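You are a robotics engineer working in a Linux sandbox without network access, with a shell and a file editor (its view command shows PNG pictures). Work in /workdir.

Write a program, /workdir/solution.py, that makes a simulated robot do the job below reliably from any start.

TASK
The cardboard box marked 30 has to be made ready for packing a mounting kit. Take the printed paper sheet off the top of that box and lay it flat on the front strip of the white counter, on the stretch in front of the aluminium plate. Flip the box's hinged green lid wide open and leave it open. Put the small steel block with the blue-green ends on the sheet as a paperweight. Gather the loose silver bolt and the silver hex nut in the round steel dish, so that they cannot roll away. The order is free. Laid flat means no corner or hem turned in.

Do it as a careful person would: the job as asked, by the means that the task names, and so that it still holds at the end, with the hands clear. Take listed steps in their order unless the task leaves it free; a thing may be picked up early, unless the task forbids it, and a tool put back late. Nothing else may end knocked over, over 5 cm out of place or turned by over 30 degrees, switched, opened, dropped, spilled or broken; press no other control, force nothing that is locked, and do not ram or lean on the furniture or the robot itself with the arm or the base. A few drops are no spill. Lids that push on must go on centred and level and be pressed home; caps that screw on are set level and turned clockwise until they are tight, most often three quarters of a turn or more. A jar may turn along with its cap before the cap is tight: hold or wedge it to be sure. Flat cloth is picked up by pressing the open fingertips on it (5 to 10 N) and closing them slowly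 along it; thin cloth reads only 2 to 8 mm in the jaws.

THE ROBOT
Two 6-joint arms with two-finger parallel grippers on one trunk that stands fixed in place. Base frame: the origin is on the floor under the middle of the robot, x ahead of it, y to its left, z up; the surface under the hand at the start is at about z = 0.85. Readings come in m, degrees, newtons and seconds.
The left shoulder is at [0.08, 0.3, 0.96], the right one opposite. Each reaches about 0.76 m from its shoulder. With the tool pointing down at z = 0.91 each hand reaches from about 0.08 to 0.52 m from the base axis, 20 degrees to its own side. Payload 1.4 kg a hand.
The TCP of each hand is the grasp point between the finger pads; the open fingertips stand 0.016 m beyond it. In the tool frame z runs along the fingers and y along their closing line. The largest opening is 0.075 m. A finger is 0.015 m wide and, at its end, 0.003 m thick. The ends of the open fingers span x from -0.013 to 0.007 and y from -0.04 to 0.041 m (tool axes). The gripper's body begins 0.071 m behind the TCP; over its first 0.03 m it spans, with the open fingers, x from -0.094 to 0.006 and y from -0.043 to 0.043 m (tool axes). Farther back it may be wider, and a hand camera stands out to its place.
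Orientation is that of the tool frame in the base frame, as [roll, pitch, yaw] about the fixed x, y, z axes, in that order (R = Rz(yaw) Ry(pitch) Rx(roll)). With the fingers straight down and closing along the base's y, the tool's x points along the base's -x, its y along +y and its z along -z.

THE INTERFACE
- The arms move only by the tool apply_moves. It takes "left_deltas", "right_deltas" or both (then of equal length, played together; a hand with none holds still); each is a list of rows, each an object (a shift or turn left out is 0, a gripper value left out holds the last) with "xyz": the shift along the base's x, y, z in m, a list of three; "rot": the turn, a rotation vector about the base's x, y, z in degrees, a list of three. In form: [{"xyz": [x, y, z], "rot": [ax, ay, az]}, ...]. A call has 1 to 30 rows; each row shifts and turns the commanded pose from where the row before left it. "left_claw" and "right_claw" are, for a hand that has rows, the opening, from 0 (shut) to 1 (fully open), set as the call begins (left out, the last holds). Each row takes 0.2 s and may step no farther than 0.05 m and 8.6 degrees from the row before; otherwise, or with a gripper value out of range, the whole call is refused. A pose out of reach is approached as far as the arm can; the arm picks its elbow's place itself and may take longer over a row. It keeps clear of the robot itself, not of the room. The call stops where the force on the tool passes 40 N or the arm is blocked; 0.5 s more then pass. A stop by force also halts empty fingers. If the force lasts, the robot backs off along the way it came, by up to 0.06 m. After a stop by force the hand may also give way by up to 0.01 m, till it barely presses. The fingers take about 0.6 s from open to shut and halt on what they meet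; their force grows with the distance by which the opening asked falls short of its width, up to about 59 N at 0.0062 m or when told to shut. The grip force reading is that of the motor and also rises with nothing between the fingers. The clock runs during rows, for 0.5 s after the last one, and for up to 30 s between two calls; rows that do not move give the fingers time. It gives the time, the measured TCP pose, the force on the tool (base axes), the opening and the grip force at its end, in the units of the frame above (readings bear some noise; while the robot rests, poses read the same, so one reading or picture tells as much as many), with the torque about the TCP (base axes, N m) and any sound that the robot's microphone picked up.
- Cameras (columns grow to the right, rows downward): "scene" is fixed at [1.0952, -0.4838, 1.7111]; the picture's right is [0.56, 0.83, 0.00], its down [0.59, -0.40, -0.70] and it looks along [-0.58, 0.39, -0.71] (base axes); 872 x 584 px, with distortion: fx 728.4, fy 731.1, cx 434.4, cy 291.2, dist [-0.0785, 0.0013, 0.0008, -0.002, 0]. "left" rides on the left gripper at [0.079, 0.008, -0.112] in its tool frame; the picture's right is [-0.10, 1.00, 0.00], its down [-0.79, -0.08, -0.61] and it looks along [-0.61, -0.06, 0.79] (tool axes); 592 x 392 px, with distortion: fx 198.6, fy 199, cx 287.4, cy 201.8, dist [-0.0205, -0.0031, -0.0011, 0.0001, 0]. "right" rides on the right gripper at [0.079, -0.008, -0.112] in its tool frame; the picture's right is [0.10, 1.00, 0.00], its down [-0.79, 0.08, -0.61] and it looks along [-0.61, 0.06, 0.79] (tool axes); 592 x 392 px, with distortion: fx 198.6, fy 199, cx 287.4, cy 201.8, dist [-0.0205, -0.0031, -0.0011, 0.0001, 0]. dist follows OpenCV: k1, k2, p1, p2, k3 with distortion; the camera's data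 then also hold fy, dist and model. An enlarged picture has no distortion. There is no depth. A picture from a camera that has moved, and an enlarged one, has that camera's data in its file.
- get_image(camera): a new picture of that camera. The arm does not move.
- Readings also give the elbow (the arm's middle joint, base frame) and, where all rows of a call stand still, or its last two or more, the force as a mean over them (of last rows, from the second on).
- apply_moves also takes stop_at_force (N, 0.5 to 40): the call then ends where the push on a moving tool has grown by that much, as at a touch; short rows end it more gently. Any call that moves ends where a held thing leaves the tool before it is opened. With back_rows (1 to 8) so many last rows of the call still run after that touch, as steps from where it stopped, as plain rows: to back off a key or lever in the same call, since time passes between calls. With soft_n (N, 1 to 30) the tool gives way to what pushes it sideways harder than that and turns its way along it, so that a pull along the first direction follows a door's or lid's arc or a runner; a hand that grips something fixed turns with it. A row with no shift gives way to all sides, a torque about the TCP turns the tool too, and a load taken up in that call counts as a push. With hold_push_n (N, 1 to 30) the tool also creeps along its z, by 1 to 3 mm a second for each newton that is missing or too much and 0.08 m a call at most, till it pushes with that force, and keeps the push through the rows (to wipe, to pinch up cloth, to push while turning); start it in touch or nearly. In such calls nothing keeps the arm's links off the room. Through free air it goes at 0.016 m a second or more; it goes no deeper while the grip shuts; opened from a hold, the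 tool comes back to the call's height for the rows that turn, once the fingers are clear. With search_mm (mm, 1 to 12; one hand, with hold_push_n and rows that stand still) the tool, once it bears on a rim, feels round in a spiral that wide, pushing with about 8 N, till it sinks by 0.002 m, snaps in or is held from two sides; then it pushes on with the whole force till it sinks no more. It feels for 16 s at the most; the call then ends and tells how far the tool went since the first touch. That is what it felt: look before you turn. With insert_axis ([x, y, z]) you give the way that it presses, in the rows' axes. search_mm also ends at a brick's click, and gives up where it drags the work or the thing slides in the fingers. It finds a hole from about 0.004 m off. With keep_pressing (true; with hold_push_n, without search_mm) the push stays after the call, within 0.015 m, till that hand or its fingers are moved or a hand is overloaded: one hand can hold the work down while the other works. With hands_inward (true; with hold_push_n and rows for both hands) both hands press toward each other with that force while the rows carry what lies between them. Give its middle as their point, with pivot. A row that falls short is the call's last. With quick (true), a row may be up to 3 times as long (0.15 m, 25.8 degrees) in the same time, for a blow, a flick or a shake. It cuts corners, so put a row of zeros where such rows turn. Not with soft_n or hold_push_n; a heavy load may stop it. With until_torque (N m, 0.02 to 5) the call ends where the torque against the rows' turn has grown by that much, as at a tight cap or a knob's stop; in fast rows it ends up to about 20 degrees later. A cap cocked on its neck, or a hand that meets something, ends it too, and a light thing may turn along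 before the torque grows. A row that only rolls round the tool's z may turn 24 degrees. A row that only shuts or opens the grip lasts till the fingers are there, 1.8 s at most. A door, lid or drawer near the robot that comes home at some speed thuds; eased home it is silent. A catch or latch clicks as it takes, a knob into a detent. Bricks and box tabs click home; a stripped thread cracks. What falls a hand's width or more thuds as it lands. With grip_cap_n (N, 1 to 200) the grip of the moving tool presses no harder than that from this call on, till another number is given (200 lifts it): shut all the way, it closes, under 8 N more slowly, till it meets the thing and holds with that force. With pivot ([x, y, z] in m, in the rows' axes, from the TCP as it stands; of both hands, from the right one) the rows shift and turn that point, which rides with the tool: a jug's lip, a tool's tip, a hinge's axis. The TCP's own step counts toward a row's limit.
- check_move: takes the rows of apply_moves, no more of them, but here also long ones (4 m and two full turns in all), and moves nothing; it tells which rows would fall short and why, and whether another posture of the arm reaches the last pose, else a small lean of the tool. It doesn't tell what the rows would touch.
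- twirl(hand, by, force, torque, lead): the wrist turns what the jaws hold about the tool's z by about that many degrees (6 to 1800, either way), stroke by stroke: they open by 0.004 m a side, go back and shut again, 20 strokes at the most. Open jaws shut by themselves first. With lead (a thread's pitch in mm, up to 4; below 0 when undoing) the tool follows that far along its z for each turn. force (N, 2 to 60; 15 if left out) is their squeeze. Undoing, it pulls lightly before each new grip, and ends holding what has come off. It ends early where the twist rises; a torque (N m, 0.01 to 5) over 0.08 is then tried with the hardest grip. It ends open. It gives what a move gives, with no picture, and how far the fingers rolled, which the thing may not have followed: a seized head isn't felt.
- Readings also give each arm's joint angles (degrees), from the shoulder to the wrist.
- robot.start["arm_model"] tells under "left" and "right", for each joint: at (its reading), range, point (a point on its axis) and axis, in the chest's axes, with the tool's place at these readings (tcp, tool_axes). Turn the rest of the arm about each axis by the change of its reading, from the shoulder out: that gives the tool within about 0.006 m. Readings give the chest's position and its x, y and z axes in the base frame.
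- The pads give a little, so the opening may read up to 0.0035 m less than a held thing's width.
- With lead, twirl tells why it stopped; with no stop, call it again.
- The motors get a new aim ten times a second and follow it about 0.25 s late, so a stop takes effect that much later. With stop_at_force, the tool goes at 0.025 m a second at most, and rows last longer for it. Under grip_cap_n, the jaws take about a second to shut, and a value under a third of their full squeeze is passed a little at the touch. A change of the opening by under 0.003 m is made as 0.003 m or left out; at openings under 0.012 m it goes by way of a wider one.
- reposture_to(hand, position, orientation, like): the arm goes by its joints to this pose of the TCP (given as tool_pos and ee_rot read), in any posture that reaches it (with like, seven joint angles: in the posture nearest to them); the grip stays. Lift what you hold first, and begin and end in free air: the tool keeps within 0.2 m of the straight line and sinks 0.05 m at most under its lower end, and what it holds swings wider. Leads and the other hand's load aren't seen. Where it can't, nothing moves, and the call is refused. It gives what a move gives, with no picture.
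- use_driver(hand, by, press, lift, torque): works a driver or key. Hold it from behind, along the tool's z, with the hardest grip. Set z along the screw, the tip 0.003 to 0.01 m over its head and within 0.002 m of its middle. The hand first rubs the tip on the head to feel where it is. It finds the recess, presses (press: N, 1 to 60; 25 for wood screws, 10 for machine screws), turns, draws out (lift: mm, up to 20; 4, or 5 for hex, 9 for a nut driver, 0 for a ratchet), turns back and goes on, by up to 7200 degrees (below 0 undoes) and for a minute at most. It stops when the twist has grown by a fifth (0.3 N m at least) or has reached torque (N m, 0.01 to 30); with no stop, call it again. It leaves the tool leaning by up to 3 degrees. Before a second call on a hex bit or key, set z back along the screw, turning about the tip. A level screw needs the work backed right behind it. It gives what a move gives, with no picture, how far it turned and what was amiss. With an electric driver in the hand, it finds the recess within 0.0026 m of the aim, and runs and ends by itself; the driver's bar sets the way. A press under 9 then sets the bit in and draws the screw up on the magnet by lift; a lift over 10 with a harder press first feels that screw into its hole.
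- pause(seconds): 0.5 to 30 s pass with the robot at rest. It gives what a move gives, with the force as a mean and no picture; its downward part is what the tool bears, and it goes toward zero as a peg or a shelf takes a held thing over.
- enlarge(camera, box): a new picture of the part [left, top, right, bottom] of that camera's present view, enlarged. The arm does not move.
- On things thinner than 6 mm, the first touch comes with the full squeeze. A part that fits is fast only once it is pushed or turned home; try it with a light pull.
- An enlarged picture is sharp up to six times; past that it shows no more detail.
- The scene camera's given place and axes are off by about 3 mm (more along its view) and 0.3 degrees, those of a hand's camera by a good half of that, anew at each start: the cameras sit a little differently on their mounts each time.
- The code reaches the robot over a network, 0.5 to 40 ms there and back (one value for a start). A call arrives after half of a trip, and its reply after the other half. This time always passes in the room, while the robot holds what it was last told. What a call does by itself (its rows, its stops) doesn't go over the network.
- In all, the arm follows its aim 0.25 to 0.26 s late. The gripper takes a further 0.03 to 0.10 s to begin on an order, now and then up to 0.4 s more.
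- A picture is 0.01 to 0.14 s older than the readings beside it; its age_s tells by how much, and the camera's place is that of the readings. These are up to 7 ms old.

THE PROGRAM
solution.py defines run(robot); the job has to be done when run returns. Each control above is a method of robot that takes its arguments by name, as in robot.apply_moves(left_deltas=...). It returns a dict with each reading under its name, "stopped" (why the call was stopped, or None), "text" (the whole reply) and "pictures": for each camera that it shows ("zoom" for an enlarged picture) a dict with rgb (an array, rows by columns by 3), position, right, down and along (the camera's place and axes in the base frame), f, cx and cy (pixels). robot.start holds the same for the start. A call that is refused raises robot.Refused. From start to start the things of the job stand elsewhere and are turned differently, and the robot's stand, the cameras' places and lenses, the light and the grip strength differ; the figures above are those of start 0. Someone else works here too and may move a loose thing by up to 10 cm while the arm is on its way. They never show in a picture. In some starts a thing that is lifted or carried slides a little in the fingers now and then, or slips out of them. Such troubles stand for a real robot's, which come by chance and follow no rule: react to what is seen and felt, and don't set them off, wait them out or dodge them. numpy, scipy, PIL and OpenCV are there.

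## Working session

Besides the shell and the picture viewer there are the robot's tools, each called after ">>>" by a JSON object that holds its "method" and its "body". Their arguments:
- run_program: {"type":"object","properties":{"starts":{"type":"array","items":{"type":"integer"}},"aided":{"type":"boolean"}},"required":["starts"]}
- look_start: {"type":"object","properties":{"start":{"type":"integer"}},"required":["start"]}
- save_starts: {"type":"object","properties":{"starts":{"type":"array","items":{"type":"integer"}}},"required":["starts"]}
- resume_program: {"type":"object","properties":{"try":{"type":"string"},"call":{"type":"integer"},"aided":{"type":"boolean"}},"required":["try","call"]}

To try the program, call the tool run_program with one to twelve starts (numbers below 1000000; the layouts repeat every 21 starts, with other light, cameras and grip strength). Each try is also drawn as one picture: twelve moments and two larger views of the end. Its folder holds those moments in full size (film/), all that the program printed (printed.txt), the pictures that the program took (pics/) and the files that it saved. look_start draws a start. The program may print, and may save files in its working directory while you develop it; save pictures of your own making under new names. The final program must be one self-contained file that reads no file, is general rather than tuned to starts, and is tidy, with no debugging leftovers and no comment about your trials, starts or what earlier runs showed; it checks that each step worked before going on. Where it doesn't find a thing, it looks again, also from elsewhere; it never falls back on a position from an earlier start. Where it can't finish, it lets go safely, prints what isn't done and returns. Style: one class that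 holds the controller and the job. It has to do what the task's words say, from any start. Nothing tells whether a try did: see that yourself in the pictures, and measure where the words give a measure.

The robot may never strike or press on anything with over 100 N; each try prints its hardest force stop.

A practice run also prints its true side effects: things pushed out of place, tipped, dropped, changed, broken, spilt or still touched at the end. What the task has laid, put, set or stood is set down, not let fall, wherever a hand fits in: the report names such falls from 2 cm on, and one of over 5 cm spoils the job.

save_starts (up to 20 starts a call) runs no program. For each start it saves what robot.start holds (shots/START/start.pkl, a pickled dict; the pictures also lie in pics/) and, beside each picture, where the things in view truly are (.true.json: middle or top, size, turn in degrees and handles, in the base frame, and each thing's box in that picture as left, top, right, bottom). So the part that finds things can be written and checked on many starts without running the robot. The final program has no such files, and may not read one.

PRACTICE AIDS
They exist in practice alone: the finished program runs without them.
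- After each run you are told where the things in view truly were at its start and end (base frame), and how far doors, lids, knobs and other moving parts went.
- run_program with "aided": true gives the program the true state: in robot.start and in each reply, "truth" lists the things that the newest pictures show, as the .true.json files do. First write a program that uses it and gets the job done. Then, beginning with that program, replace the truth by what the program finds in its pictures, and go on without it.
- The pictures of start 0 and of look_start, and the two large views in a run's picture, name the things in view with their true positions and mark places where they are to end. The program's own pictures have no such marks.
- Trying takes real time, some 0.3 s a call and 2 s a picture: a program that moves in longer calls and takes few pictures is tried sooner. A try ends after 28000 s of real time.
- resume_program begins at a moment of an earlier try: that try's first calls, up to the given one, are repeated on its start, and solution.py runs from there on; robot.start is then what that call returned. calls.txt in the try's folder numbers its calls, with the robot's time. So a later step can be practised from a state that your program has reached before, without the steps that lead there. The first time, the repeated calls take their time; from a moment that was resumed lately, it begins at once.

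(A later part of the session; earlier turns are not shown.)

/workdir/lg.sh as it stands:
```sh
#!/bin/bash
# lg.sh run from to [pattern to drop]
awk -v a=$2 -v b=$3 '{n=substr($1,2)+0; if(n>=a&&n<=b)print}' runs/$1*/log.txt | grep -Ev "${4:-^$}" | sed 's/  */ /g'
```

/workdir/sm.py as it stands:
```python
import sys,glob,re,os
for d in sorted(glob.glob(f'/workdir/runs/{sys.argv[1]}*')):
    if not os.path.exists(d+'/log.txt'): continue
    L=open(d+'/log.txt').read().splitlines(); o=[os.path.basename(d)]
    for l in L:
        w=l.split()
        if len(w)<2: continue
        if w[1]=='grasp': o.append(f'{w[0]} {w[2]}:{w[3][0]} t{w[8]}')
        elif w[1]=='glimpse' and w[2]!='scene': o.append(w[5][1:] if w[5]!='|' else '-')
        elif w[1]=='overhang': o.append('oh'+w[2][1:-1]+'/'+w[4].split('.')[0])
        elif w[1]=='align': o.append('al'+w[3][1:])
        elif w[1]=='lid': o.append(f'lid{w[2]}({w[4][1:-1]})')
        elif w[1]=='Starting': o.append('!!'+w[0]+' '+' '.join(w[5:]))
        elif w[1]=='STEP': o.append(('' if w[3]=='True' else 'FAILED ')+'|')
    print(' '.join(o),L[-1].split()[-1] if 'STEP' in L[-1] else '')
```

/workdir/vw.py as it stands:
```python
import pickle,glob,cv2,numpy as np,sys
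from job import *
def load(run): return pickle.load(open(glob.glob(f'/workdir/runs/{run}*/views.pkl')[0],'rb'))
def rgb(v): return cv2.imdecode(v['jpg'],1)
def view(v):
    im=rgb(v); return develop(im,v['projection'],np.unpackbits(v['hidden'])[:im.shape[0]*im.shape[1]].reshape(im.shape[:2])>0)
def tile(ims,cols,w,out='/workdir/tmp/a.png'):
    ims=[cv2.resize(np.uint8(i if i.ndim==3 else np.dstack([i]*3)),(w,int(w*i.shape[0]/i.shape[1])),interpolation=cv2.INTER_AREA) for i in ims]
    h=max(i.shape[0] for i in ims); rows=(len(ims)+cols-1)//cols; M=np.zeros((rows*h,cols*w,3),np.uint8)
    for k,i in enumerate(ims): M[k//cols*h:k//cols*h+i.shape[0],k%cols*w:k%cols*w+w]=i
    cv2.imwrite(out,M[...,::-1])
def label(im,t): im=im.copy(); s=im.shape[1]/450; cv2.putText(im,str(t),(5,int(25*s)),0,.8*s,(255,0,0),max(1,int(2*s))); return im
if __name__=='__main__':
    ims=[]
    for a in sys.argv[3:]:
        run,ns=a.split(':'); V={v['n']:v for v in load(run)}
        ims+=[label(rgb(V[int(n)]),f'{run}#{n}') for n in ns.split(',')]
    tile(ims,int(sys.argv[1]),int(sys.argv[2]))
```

```bash
cd /workdir && python3 sm.py 059
```

```text
059_start136 #14 bolt:r t30 .78 .77 .93 .54 .54 .50 | #60 nut:l t15 .81 .97 .95 .50 .51 .70 | al.79 .87 oh-0/-1 .86 oh24/-1 .88 oh34/-1 al.58 | al.79 lid0(0.1) al.76 al.76 lid48(45.5) al.76 lid165(165.0) | #213 block:l t25 .81 .71 | | | | | | 
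059_start140 #18 bolt:r t5 .91 .92 .65 .84 | #59 nut:r t0 - !!#62 the nut is not where it was. #71 nut:r t20 .89 .96 .95 .60 .64 | al.80 .85 oh-1/-0 .86 oh16/-0 .87 oh34/0 al.58 | al.80 lid0(-0.0) al.77 al.73 lid48(44.8) al.72 lid165(165.0) | #205 block:l t0 .61 .82 .80 | | | | | | 
059_start141 #17 bolt:r t0 .90 .96 .66 .90 | #57 nut:r t30 .74 .97 .70 .96 .70 .64 .90 | al.80 .87 oh-0/-0 .87 oh22/-0 .88 oh35/-0 al.59 | al.80 lid0(-0.0) al.78 al.73 lid48(44.8) al.72 lid165(165.0) | #213 block:l t20 .79 .74 !!#231 the left hand was stopped (stopped in row 7 (left hand): the held thing left the tool; the commanded pose is now the measured one). #245 block:l t20 .83 .78 | | | | | | 
059_start151 #16 bolt:r t35 .84 .72 .63 !!#31 the bolt has been moved. #36 bolt:r t35 .85 .75 .51 .53 .59 | #79 nut:r t30 .87 .83 .62 .62 .66 .64 .57 .95 | al.79 .87 oh0/-1 .88 oh20/-1 .88 oh33/-1 al.54 | al.79 lid0(-0.0) al.77 al.74 lid45(43.2) al.74 lid165(165.0) | #237 block:l t35 .75 .67 | | | | | | 
059_start152 #17 bolt:r t30 .90 .73 !!#34 the right hand was stopped (stopped in row 6 (right hand): the held thing left the tool; the commanded pose is now the measured one). #44 bolt:r t27 .83 .90 .94 .56 .87 | #94 nut:r t30 .71 .61 .58 .88 | al.81 .86 oh-1/-1 .86 oh24/-1 .87 oh33/-1 al.56 | al.81 lid0(-0.0) al.79 al.75 lid48(46.6) al.76 lid165(165.0) | #226 block:l t10 .80 .80 | | | | | | 
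059_start157 #14 bolt:r t31 .92 .85 !!#27 the right hand was stopped (stopped in row 2 (right hand): the force on the tool passed its limit at 40 N (the readings are from after the stop); the commanded pose is now the measured one). #32 bolt:r t31 .92 .80 .87 .55 .72 | #81 nut:l t20 .83 .95 .59 .84 | al.80 .87 oh-0/-1 .87 oh21/-2 .87 oh34/-2 al.55 | al.80 lid0(-0.0) al.79 al.76 lid48(46.5) al.75 lid165(165.0) | #216 block:l t25 .80 .68 .49 .58 | | | | | .50 .52 | 
059_start172 #16 bolt:r t35 .90 .76 .57 !!#31 the bolt has been moved. #36 bolt:r t35 .89 .78 .51 .51 .72 | #79 nut:r t35 .92 .93 .58 .55 .96 | al.80 .87 oh-1/-1 .87 oh20/-1 .88 oh34/-1 al.56 | al.80 lid0(-0.0) al.79 al.75 lid48(44.1) al.75 lid165(165.0) | #223 block:l t35 .73 .64 !!#239 the left hand was stopped (stopped in row 6 (left hand): the held thing left the tool; the commanded pose is now the measured one). #253 block:l t25 .78 .72 | | | | | | 
059_start178 #16 bolt:r t33 .91 .85 .57 .79 | #55 nut:l t20 .76 .82 !!#60 the nut has been moved. #65 nut:r t35 .94 .64 .64 .50 .74 | al.80 .86 oh-1/-1 .87 oh25/-1 .87 oh35/-1 al.58 | al.80 lid0(-0.0) al.78 al.74 lid48(44.2) al.74 lid165(165.0) | #200 block:l t25 .76 .66 | | | | | | 
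```

```bash
cd /workdir && ./lg.sh 059_start157 214 290 'withdraw' | cut -c1-150;  python3 vw.py 3 560 059_start157:$(python3 -c "
from vw import *
print(','.join(str(v['n']) for v in load('059_start157') if v['n']>215 and v.get('kind')=='block'))")
```

```text
#214 travel l aim [270 360 1030] at 272.4 360.4 1035.6 rot [ 0.3 -0.7 -0.2] op 0.0 F [3 0 1]
#214 STEP open_lid True t=276 real=574
#215 glimpse scene sheet 0.11 0.90 [479 119 851] -3; 0.48 [517 148 918] -3 | true ('[480 122 850]', None)
#216 glimpse scene block 0.03 0.69 [531 501 850] 88 | true ('[531 505 859]', -89.0)
#216 grasp block left [526 501 867] tilt 25 lean 0 yaw 178 cost 44
#217 travel l aim [526 501 937] at 519.9 497.5 936.8 rot [-0.2 1. 0.6] op 75.1 F [-4 -2 -1]
#218 straddle l aim [526 501 906] at 522.7 500.2 912.2 rot [0.2 0.2 0.5] op 75.1 F [1 0 2]
#219 glimpse left block 0.04 0.80 [530 500 850] 88; 0.21 [529 540 850] 88 | true ('[531 505 859]', -89.0)
#220 straddle l aim [525 500 875] at 522.6 500.3 882.4 rot [0.3 0.1 0.5] op 75.1 F [2 0 1]
#221 touch l aim [525 500 871] at 521.8 499.4 876.9 rot [0.2 0.2 0.5] op 75.1 F [0 0 2]
#222 touch l aim [525 500 867] at 522.9 499.7 872.8 rot [0.2 0.1 0.4] op 75.1 F [2 1 2]
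#223 touch l aim [525 500 863] at 523.0 499.3 868.3 rot [0.3 0.1 0.4] op 75.1 F [5 2 2]
#224 touch l aim [525 500 859] at 523.1 500.4 865.0 rot [ 0.3 -0. 0.5] op 75.1 F [0 0 3]
#225 touch l aim [525 500 855] at 523.2 500.3 864.8 rot [ 0.3 -0. 0.4] op 75.1 F [3 2 5]
#226 touch l aim [525 500 851] at 523.3 500.1 864.6 rot [ 0.2 -0.1 0.5] op 75.1 F [0 2 6]
#227 glimpse left block 0.03 0.68 [531 502 850] 88 | true ('[531 505 859]', -89.0)
#228 pick l aim [525 500 853] at 523.1 495.0 865.9 rot [-1.1 -0.3 0.2] op 57.1 F [2 2 7]
#229 pick l aim [523 495 871] at 523.2 494.2 866.4 rot [-0.3 -0.1 0.3] op 57.1 F [2 1 0]
#230 pick l aim [523 496 875] at 522.5 494.0 866.4 rot [-0.4 0.1 0.3] op 57.1 F [ 0 -1 -2]
#231 pick l aim [524 496 879] at 519.2 492.7 869.1 rot [-0.8 1. 0.3] op 57.1 F [ 0 0 -1]
#232 grip l aim [524 496 879] at 518.1 493.2 871.1 rot [-0.9 1.4 0.3] op 49.6 F [0 0 0]
#233 pick l aim [524 496 919] at 516.2 492.3 901.2 rot [-1.4 2.5 0.2] op 49.6 F [ 4 1 -4]
#234 travel l aim [476 123 902] at 468.5 125.7 892.3 rot [0.9 2.4 0.7] op 49.6 F [4 0 0]
#235 set_down l aim [476 123 892] at 468.2 125.8 886.1 rot [0.8 2.1 0.6] op 49.6 F [ 4 -1 -1]
#236 set_down l aim [482 121 894] at 474.0 123.2 892.5 rot [0.4 1.3 0.7] op 49.6 F [-6 2 -2]
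#237 set_down l aim [483 122 890] at 474.7 123.3 888.4 rot [0.6 1.6 0.8] op 49.6 F [-1 1 -1]
#238 touch l aim [483 122 886] at 476.8 122.7 886.1 rot [0.4 1.3 0.7] op 49.6 F [-1 0 1]
#239 touch l aim [483 122 882] at 477.5 121.6 881.9 rot [0.4 1.1 0.6] op 49.6 F [ 3 -1 1]
#240 touch l aim [483 122 878] at 476.7 122.3 879.0 rot [0.4 1.2 0.7] op 49.6 F [-1 -1 1]
#241 touch l aim [483 122 874] at 477.2 122.7 874.1 rot [0.4 1.2 0.7] op 49.6 F [0 0 1]
#242 touch l aim [483 122 870] at 477.7 122.6 870.4 rot [0.4 1.1 0.7] op 49.6 F [ 0 -1 1]
#243 touch l aim [483 122 866] at 479.7 122.0 870.0 rot [0.2 0.5 0.8] op 49.6 F [0 0 1]
#244 touch l aim [483 122 862] at 482.6 120.2 869.1 rot [-0.2 -0.3 0.7] op 49.6 F [0 1 3]
#245 relax l aim [483 120 869] at 481.9 119.8 869.8 rot [-0.1 -0.1 0.7] op 49.6 F [-2 2 0]
#246 grip l aim [483 120 869] at 482.1 119.8 869.8 rot [-0.1 -0.1 0.7] op 49.6 F [0 1 1]
#247 grip l aim [483 120 869] at 482.2 119.8 870.0 rot [-0.1 -0.2 0.7] op 50.3 F [1 0 0]
#248 grip l aim [483 120 869] at 482.2 120.0 869.9 rot [-0.1 -0.2 0.7] op 53.4 F [2 0 0]
#249 grip l aim [483 120 869] at 482.0 119.8 869.9 rot [-0.1 -0.2 0.7] op 61.5 F [1 0 0]
#250 set_down l aim [483 120 919] at 477.3 121.6 907.7 rot [0.5 1.4 0.7] op 61.5 F [ 0 1 -4]
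#253 travel l aim [270 360 1030] at 270.4 359.5 1031.1 rot [-0.3 -0.1 0. ] op 61.5 F [ 4 -2 3]
#254 glimpse scene sheet 0.11 0.57 [480 119 851] -2; 0.28 [517 145 918] -2 | true ('[480 122 850]', None)
#255 glimpse scene block 0.03 0.38 [498 98 855] 36 | true ('[496 100 860]', -146.0)
#256 glimpse scene block 0.19 0.26 [494 94 850] 36; 0.20 [488 162 850] 104 | true ('[496 100 860]', -146.0)
#257 glimpse scene block 0.19 0.21 [658 -237 850] 160 | true ('[496 100 860]', -146.0)
#258 glimpse scene block 0.19 | true ('[496 100 860]', -146.0)
#259 glimpse scene block 0.015 0.38 [495 95 850] 36 | true ('[496 100 860]', -146.0)
#260 glimpse scene block 0.015 0.25 [486 165 850] 92 | true ('[496 100 860]', -146.0)
#261 travel l aim [500 42 980] at 493.0 45.3 978.3 rot [0.4 0.8 0.5] op 61.5 F [-3 4 -1]
#262 glimpse left block 0.13 0.49 [490 105 850] 32; 0.26 [632 84 850] 96; 0.24 [632 147 850] 88 | true ('[496 100 860]', -146.0)
#263 glimpse left block 0.015 0.58 [492 103 850] 32 | true ('[496 100 860]', -146.0)
#266 travel l aim [270 360 1030] at 265.3 360.3 1026.5 rot [-0.1 0.7 0.5] op 61.5 F [ 3 -1 2]
#266 STEP weight_sheet True t=341 real=673
#267 glimpse scene dish 0.11 0.58 [408 -54 892] 0 | true ('[407 -50 871]', -70.0)
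#267 STEP bolt True t=341 real=674
#268 glimpse scene dish 0.11 0.58 [408 -54 892] 0 | true ('[407 -50 871]', -70.0)
#268 STEP nut True t=341 real=676
#269 glimpse scene sheet 0.11 0.56 [480 119 851] -2; 0.22 [498 221 918] 179 | true ('[480 122 850]', None)
#269 STEP lay_sheet True t=341 real=678
#269 STEP open_lid True t=341 real=678
#270 glimpse scene sheet 0.11 0.56 [480 119 851] -2; 0.22 [498 221 918] 179 | true ('[480 122 850]', None)
#271 glimpse scene block 0.03 0.38 [495 96 850] 36 | true ('[496 100 860]', -146.0)
#272 glimpse scene block 0.19 0.27 [493 96 850] 36; 0.23 [488 163 850] 104 | true ('[496 100 860]', -146.0)
#273 glimpse scene block 0.19 0.21 [658 -237 850] 160 | true ('[496 100 860]', -146.0)
#274 glimpse scene block 0.19 | true ('[496 100 860]', -146.0)
#275 glimpse scene block 0.015 0.39 [495 96 850] 36 | true ('[496 100 860]', -146.0)
#276 glimpse scene block 0.015 0.25 [486 164 850] 92 | true ('[496 100 860]', -146.0)
#277 travel l aim [500 42 980] at 497.7 44.2 982.9 rot [-0. 0.5 0.1] op 61.5 F [-6 4 -3]
#278 glimpse left block 0.13 0.50 [493 102 850] 32; 0.26 [637 82 850] 176; 0.24 [632 145 850] 92 | true ('[496 100 860]', -146.0)
#279 glimpse left block 0.015 0.52 [493 103 850] 32 | true ('[496 100 860]', -146.0)
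#282 travel l aim [270 360 1030] at 270.6 359.7 1030.9 rot [-0.1 -0.1 0.2] op 61.5 F [ 2 -1 2]
#282 STEP weight_sheet True t=359 real=709
#282 The job is done.
```

View /workdir/tmp/a.png

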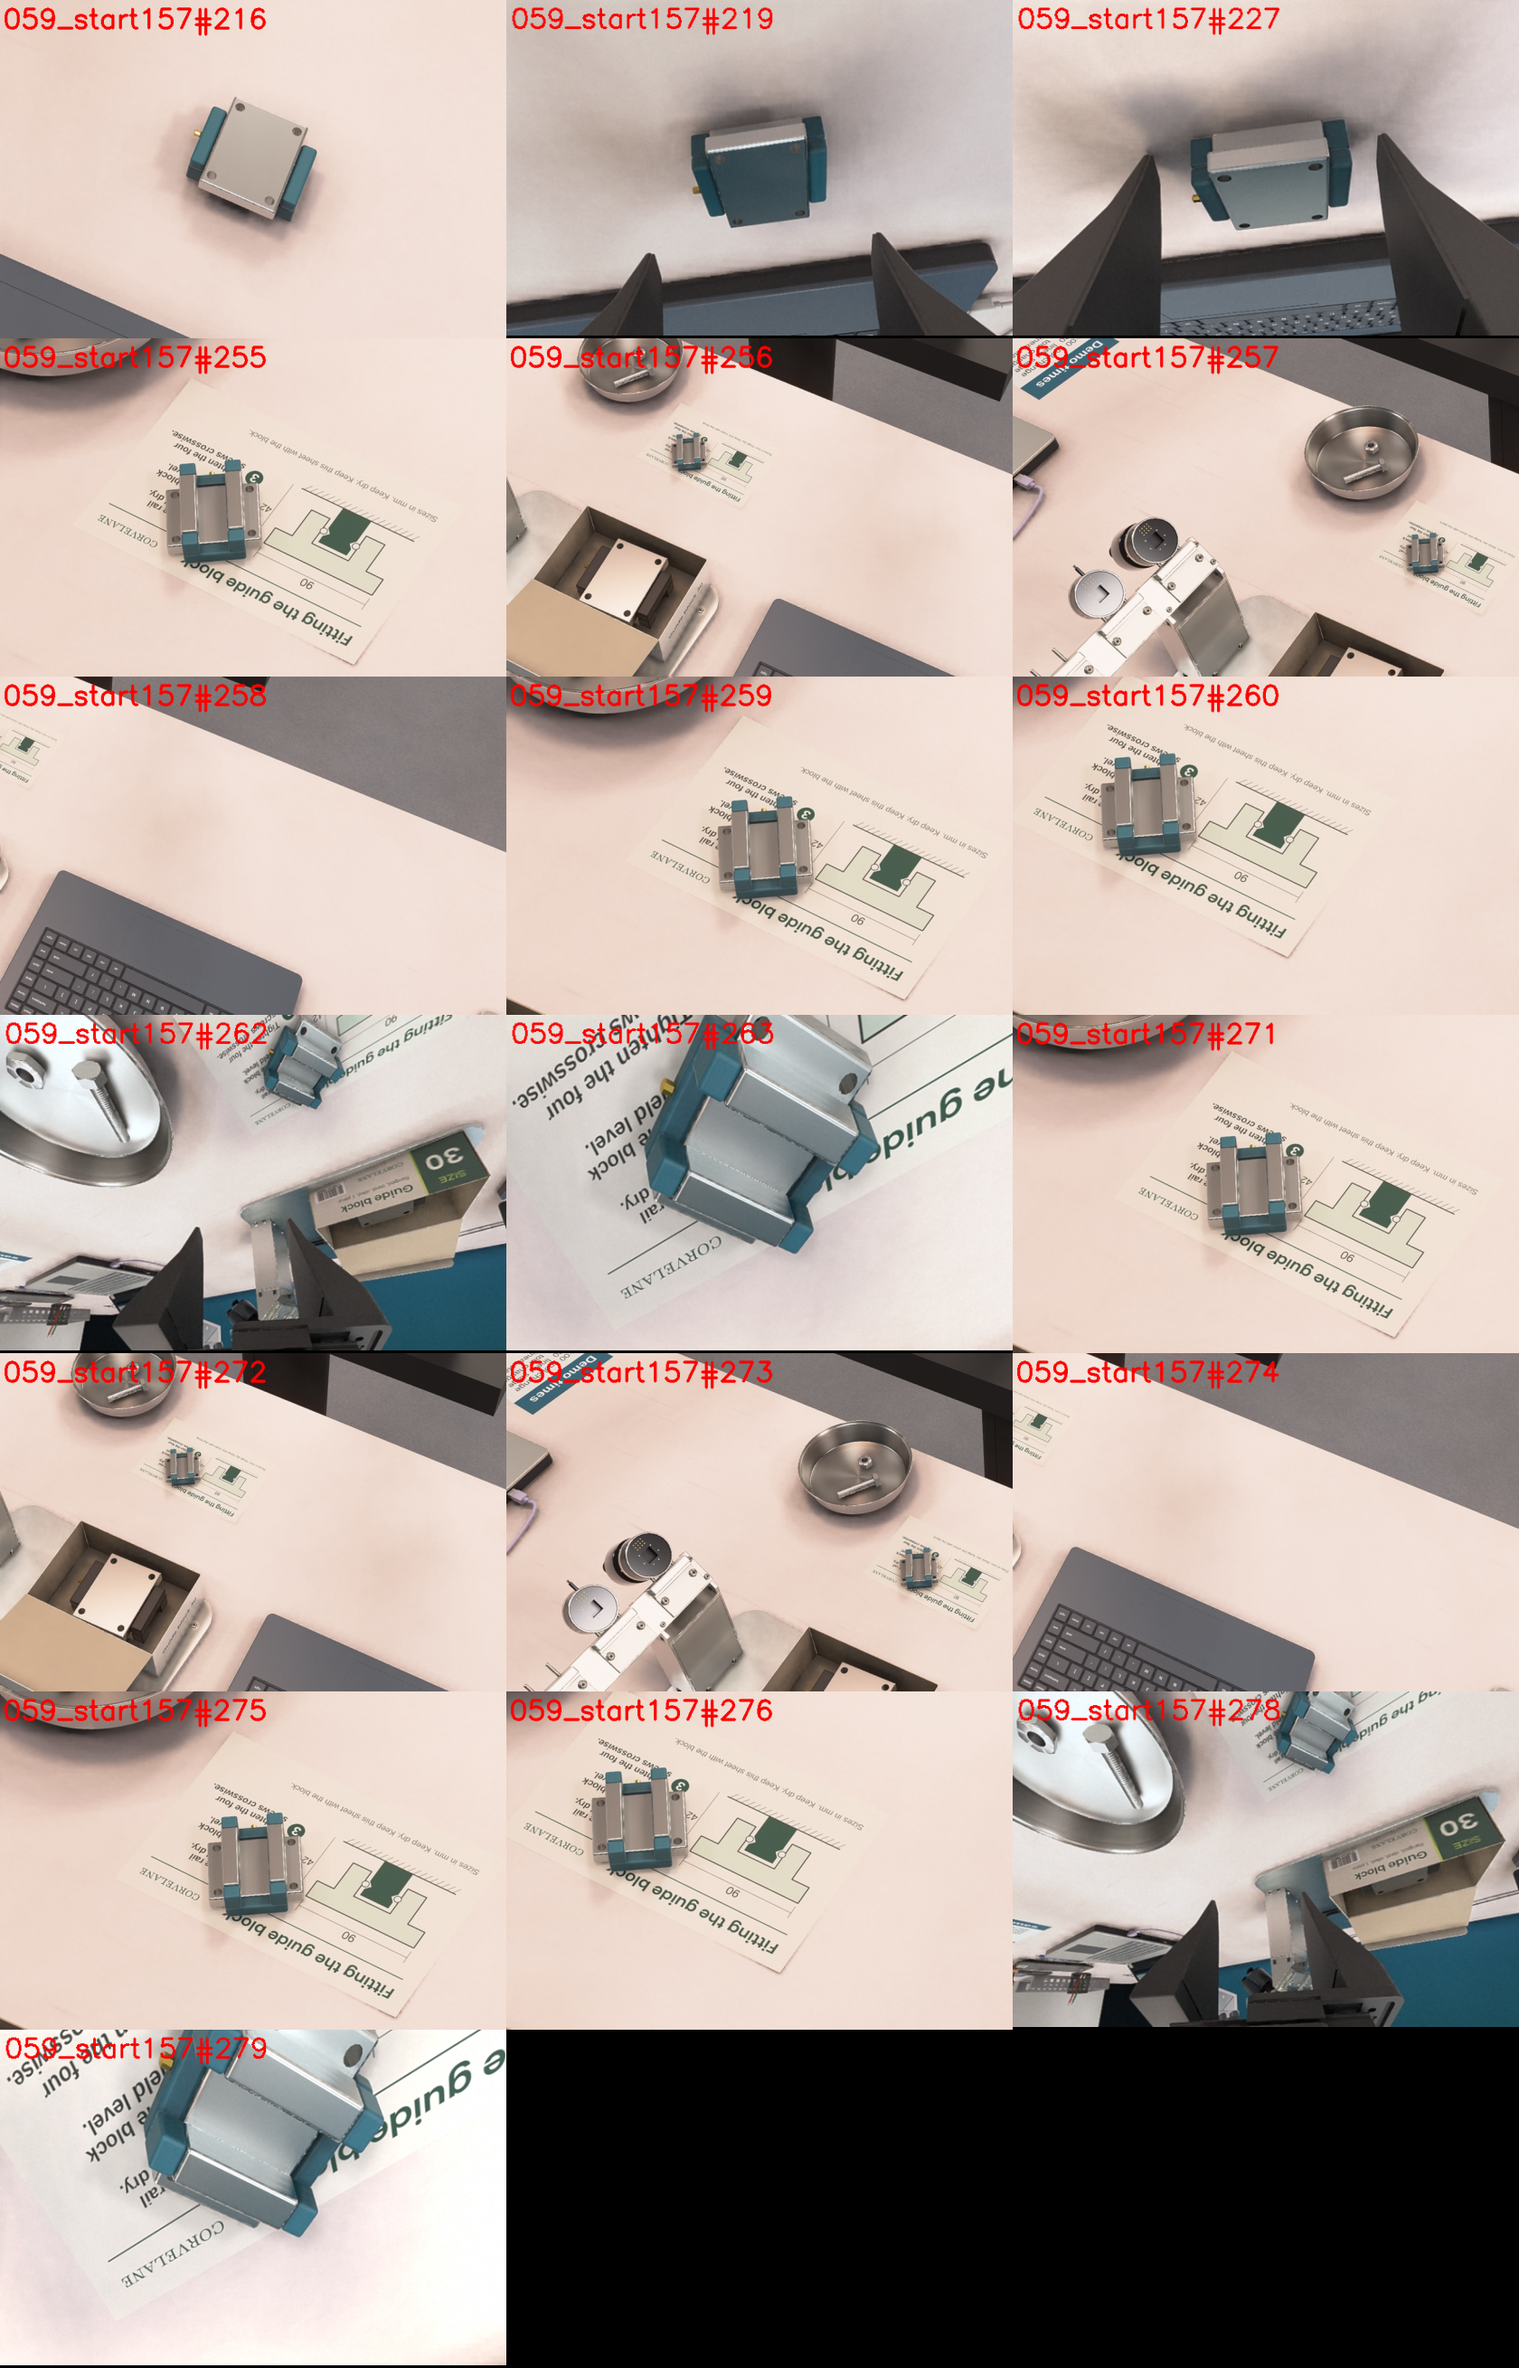

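```bash
cd /workdir && cat > solution.py <<'EOF'
def run(robot):
    def show(r): print(r['clock'],r['left_tool_pos'],r['left_opening'],r['left_finger_force'],[(t['centre'],t['yaw'],t['tilt']) for t in r['truth'] if 'sample' in t['name']])
    show(robot.start); w=robot.start['left_opening']
    for d in (-0.0025,0.0006,0.004,0.012):
        show(robot.apply_moves(left_deltas=[{"xyz":[0,0,0]}]*4,left_claw=(w+d)/0.075))
    show(robot.apply_moves(left_deltas=[{"xyz":[0,0,0.01]}]*5))
EOF
sed -n 243,251p runs/059_start157/calls.txt
```

```text
243 308.5 s apply_moves
244 309.2 s apply_moves
245 309.9 s apply_moves
246 311.2 s apply_moves
247 312.6 s apply_moves
248 313.9 s apply_moves
249 315.4 s apply_moves
250 317.1 s apply_moves
251 318.1 s apply_moves
```

>>> {"method": "resume_program", "body": {"try": "059_start157", "call": 245, "aided": true}}

```text
start 157: the program ran to its end; ended at 317 s after 5 calls; force stops 1, the hardest at 40 N; side effects: sample small tipped; picture: runs/060_start157/film.png
truly, at the start (base frame, m): printed paper sheet middle [0.695, 0.145, 0.918], its own corners [[0.641, 0.228, 0.918], [0.642, 0.063, 0.92], [0.749, 0.063, 0.918], [0.748, 0.228, 0.919]], 100% lying open; counter front strip top [0.455, 0.17, 0.85], turned -90.0 degrees; white cardboard box lid middle [0.691, 0.145, 0.916], turned to -0.0 degrees (shut 0.0, open 165.0); small sample block middle [0.531, 0.505, 0.859], turned -89.0 degrees; bolt middle [0.59, -0.051, 0.859], turned -47.0 degrees; parts dish top [0.407, -0.05, 0.864], turned -70.0 degrees; nut middle [0.497, 0.126, 0.854], turned -106.0 degrees; steel parts dish middle [0.407, -0.05, 0.871], turned -70.0 degrees; grey laptop network plug middle [0.645, -0.427, 0.862], turned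 1.0 degrees; grey laptop ctrl key middle [0.672, -0.462, 0.873], slid to -0.0 (shut 0.0, open 0.002); dark laptop right key middle [0.721, 0.338, 0.868], slid to -0.0 (shut 0.0, open 0.002); dark laptop down key middle [0.72, 0.356, 0.868], slid to -0.0 (shut 0.0, open 0.002); dark laptop up key middle [0.72, 0.374, 0.868], slid to -0.0 (shut 0.0, open 0.002); grey laptop fn key middle [0.672, -0.482, 0.873], slid to -0.0 (shut 0.0, open 0.002); dark laptop left key middle [0.719, 0.392, 0.868], slid to -0.0 (shut 0.0, open 0.002); demo flyer middle [0.435, -0.63, 0.85], its own corners [[0.35, -0.727, 0.85], [0.498, -0.742, 0.85], [0.52, -0.533, 0.85], [0.372, -0.518, 0.85]], 100% lying open
truly, at the end (base frame, m): printed paper sheet middle [0.48, 0.122, 0.85], its own corners [[0.429, 0.206, 0.85], [0.424, 0.042, 0.852], [0.531, 0.038, 0.85], [0.536, 0.203, 0.851]], 100% lying open; counter front strip top [0.455, 0.17, 0.85], turned -90.0 degrees; white cardboard box lid middle [0.819, 0.147, 0.935], turned to 165.0 degrees (shut 0.0, open 165.0); small sample block middle [0.496, 0.1, 0.86], turned -146.0 degrees; bolt middle [0.428, -0.034, 0.873], turned -38.0 degrees; parts dish top [0.407, -0.05, 0.864], turned -70.0 degrees; nut middle [0.385, -0.053, 0.868], turned -134.0 degrees; steel parts dish middle [0.407, -0.05, 0.871], turned -70.0 degrees; large guide block middle [0.707, 0.144, 0.876], turned -86.0 degrees; white cardboard box middle [0.707, 0.144, 0.886], turned -88.0 degrees; dark laptop right key middle [0.721, 0.338, 0.868], slid to -0.0 (shut 0.0, open 0.002); dark laptop down key middle [0.72, 0.356, 0.868], slid to -0.0 (shut 0.0, open 0.002); suction tool middle [0.72, -0.092, 1.026], turned 87.0 degrees; dark laptop end key middle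 [0.74, 0.339, 0.868], slid to -0.0 (shut 0.0, open 0.002); dark laptop up key middle [0.72, 0.374, 0.868], slid to -0.0 (shut 0.0, open 0.002); dark laptop pgdn key middle [0.758, 0.339, 0.868], slid to -0.0 (shut 0.0, open 0.002)
truly, parts that move: white cardboard box lid turns from 0 (shut) to 165 (open) degrees: -0 at the start, -0 to 165 on the way, 165 at the end; grey laptop ctrl key slides from 0 (shut) to 2 (open) mm: -0 at the start, -0 to -0 on the way, -0 at the end; dark laptop right key slides from 0 (shut) to 2 (open) mm: -0 at the start, -0 to -0 on the way, -0 at the end; dark laptop down key slides from 0 (shut) to 2 (open) mm: -0 at the start, -0 to -0 on the way, -0 at the end; dark laptop up key slides from 0 (shut) to 2 (open) mm: -0 at the start, -0 to -0 on the way, -0 at the end; grey laptop fn key slides from 0 (shut) to 2 (open) mm: -0 at the start, -0 to -0 on the way, -0 at the end; dark laptop left key slides from 0 (shut) to 2 (open) mm: -0 at the start, -0 to -0 on the way, -0 at the end; grey laptop shift key slides from 0 (shut) to 2 (open) mm: -0 at the start, -0 to -0 on the way, -0 at the end
309.9 [0.4818, 0.1199, 0.8677] 0.0496 50.5 [([0.491, 0.108, 0.86], -136.0, 1)]
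311.2 [0.482, 0.1199, 0.8677] 0.0496 21.9 [([0.491, 0.108, 0.86], -136.0, 1)]
312.6 [0.4821, 0.1199, 0.8679] 0.0503 3.6 [([0.496, 0.1, 0.86], -146.0, 179)]
313.9 [0.4821, 0.1201, 0.8678] 0.0534 0.0 [([0.496, 0.1, 0.86], -146.0, 180)]
315.4 [0.4819, 0.1199, 0.8678] 0.0615 0.0 [([0.496, 0.1, 0.86], -146.0, 180)]
316.9 [0.4772, 0.122, 0.9063] 0.0615 0.1 [([0.496, 0.1, 0.86], -146.0, 180)]
```

```bash
cd /workdir; wc -l job.py; ls; ls runs | tail -20; cat tmp/wrap.py
```

```text
1179 job.py
__pycache__
cams.py
collect.py
core.py
dev.py
devjob.py
ed.py
exp.py
exp2.py
faults.py
job.py
last.sh
lg.sh
lib.py
mont.py
pics
runs
see.py
shots
sm.py
solution.py
start0
t_al.py
t_align.py
t_block.py
t_bolt.py
t_bolt2.py
t_bolt3.py
t_dish.py
t_edge.py
t_fit.py
t_fit2.py
t_front.py
t_ortho.py
t_over.py
t_parts.py
t_plan.py
t_plan2.py
t_rect.py
t_spot.py
t_wide.py
tmp
vw.py
049_start137
049_start138
050_start126
051_start126
052_start126
053_start126
054_start126
055_start126
056_start126
057_start126
058_start126
059_start136
059_start140
059_start141
059_start151
059_start152
059_start157
059_start172
059_start178
060_start157
import sys; sys.path.insert(0,'/workdir')
import devjob,job
def run(robot): devjob.main(robot)
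```

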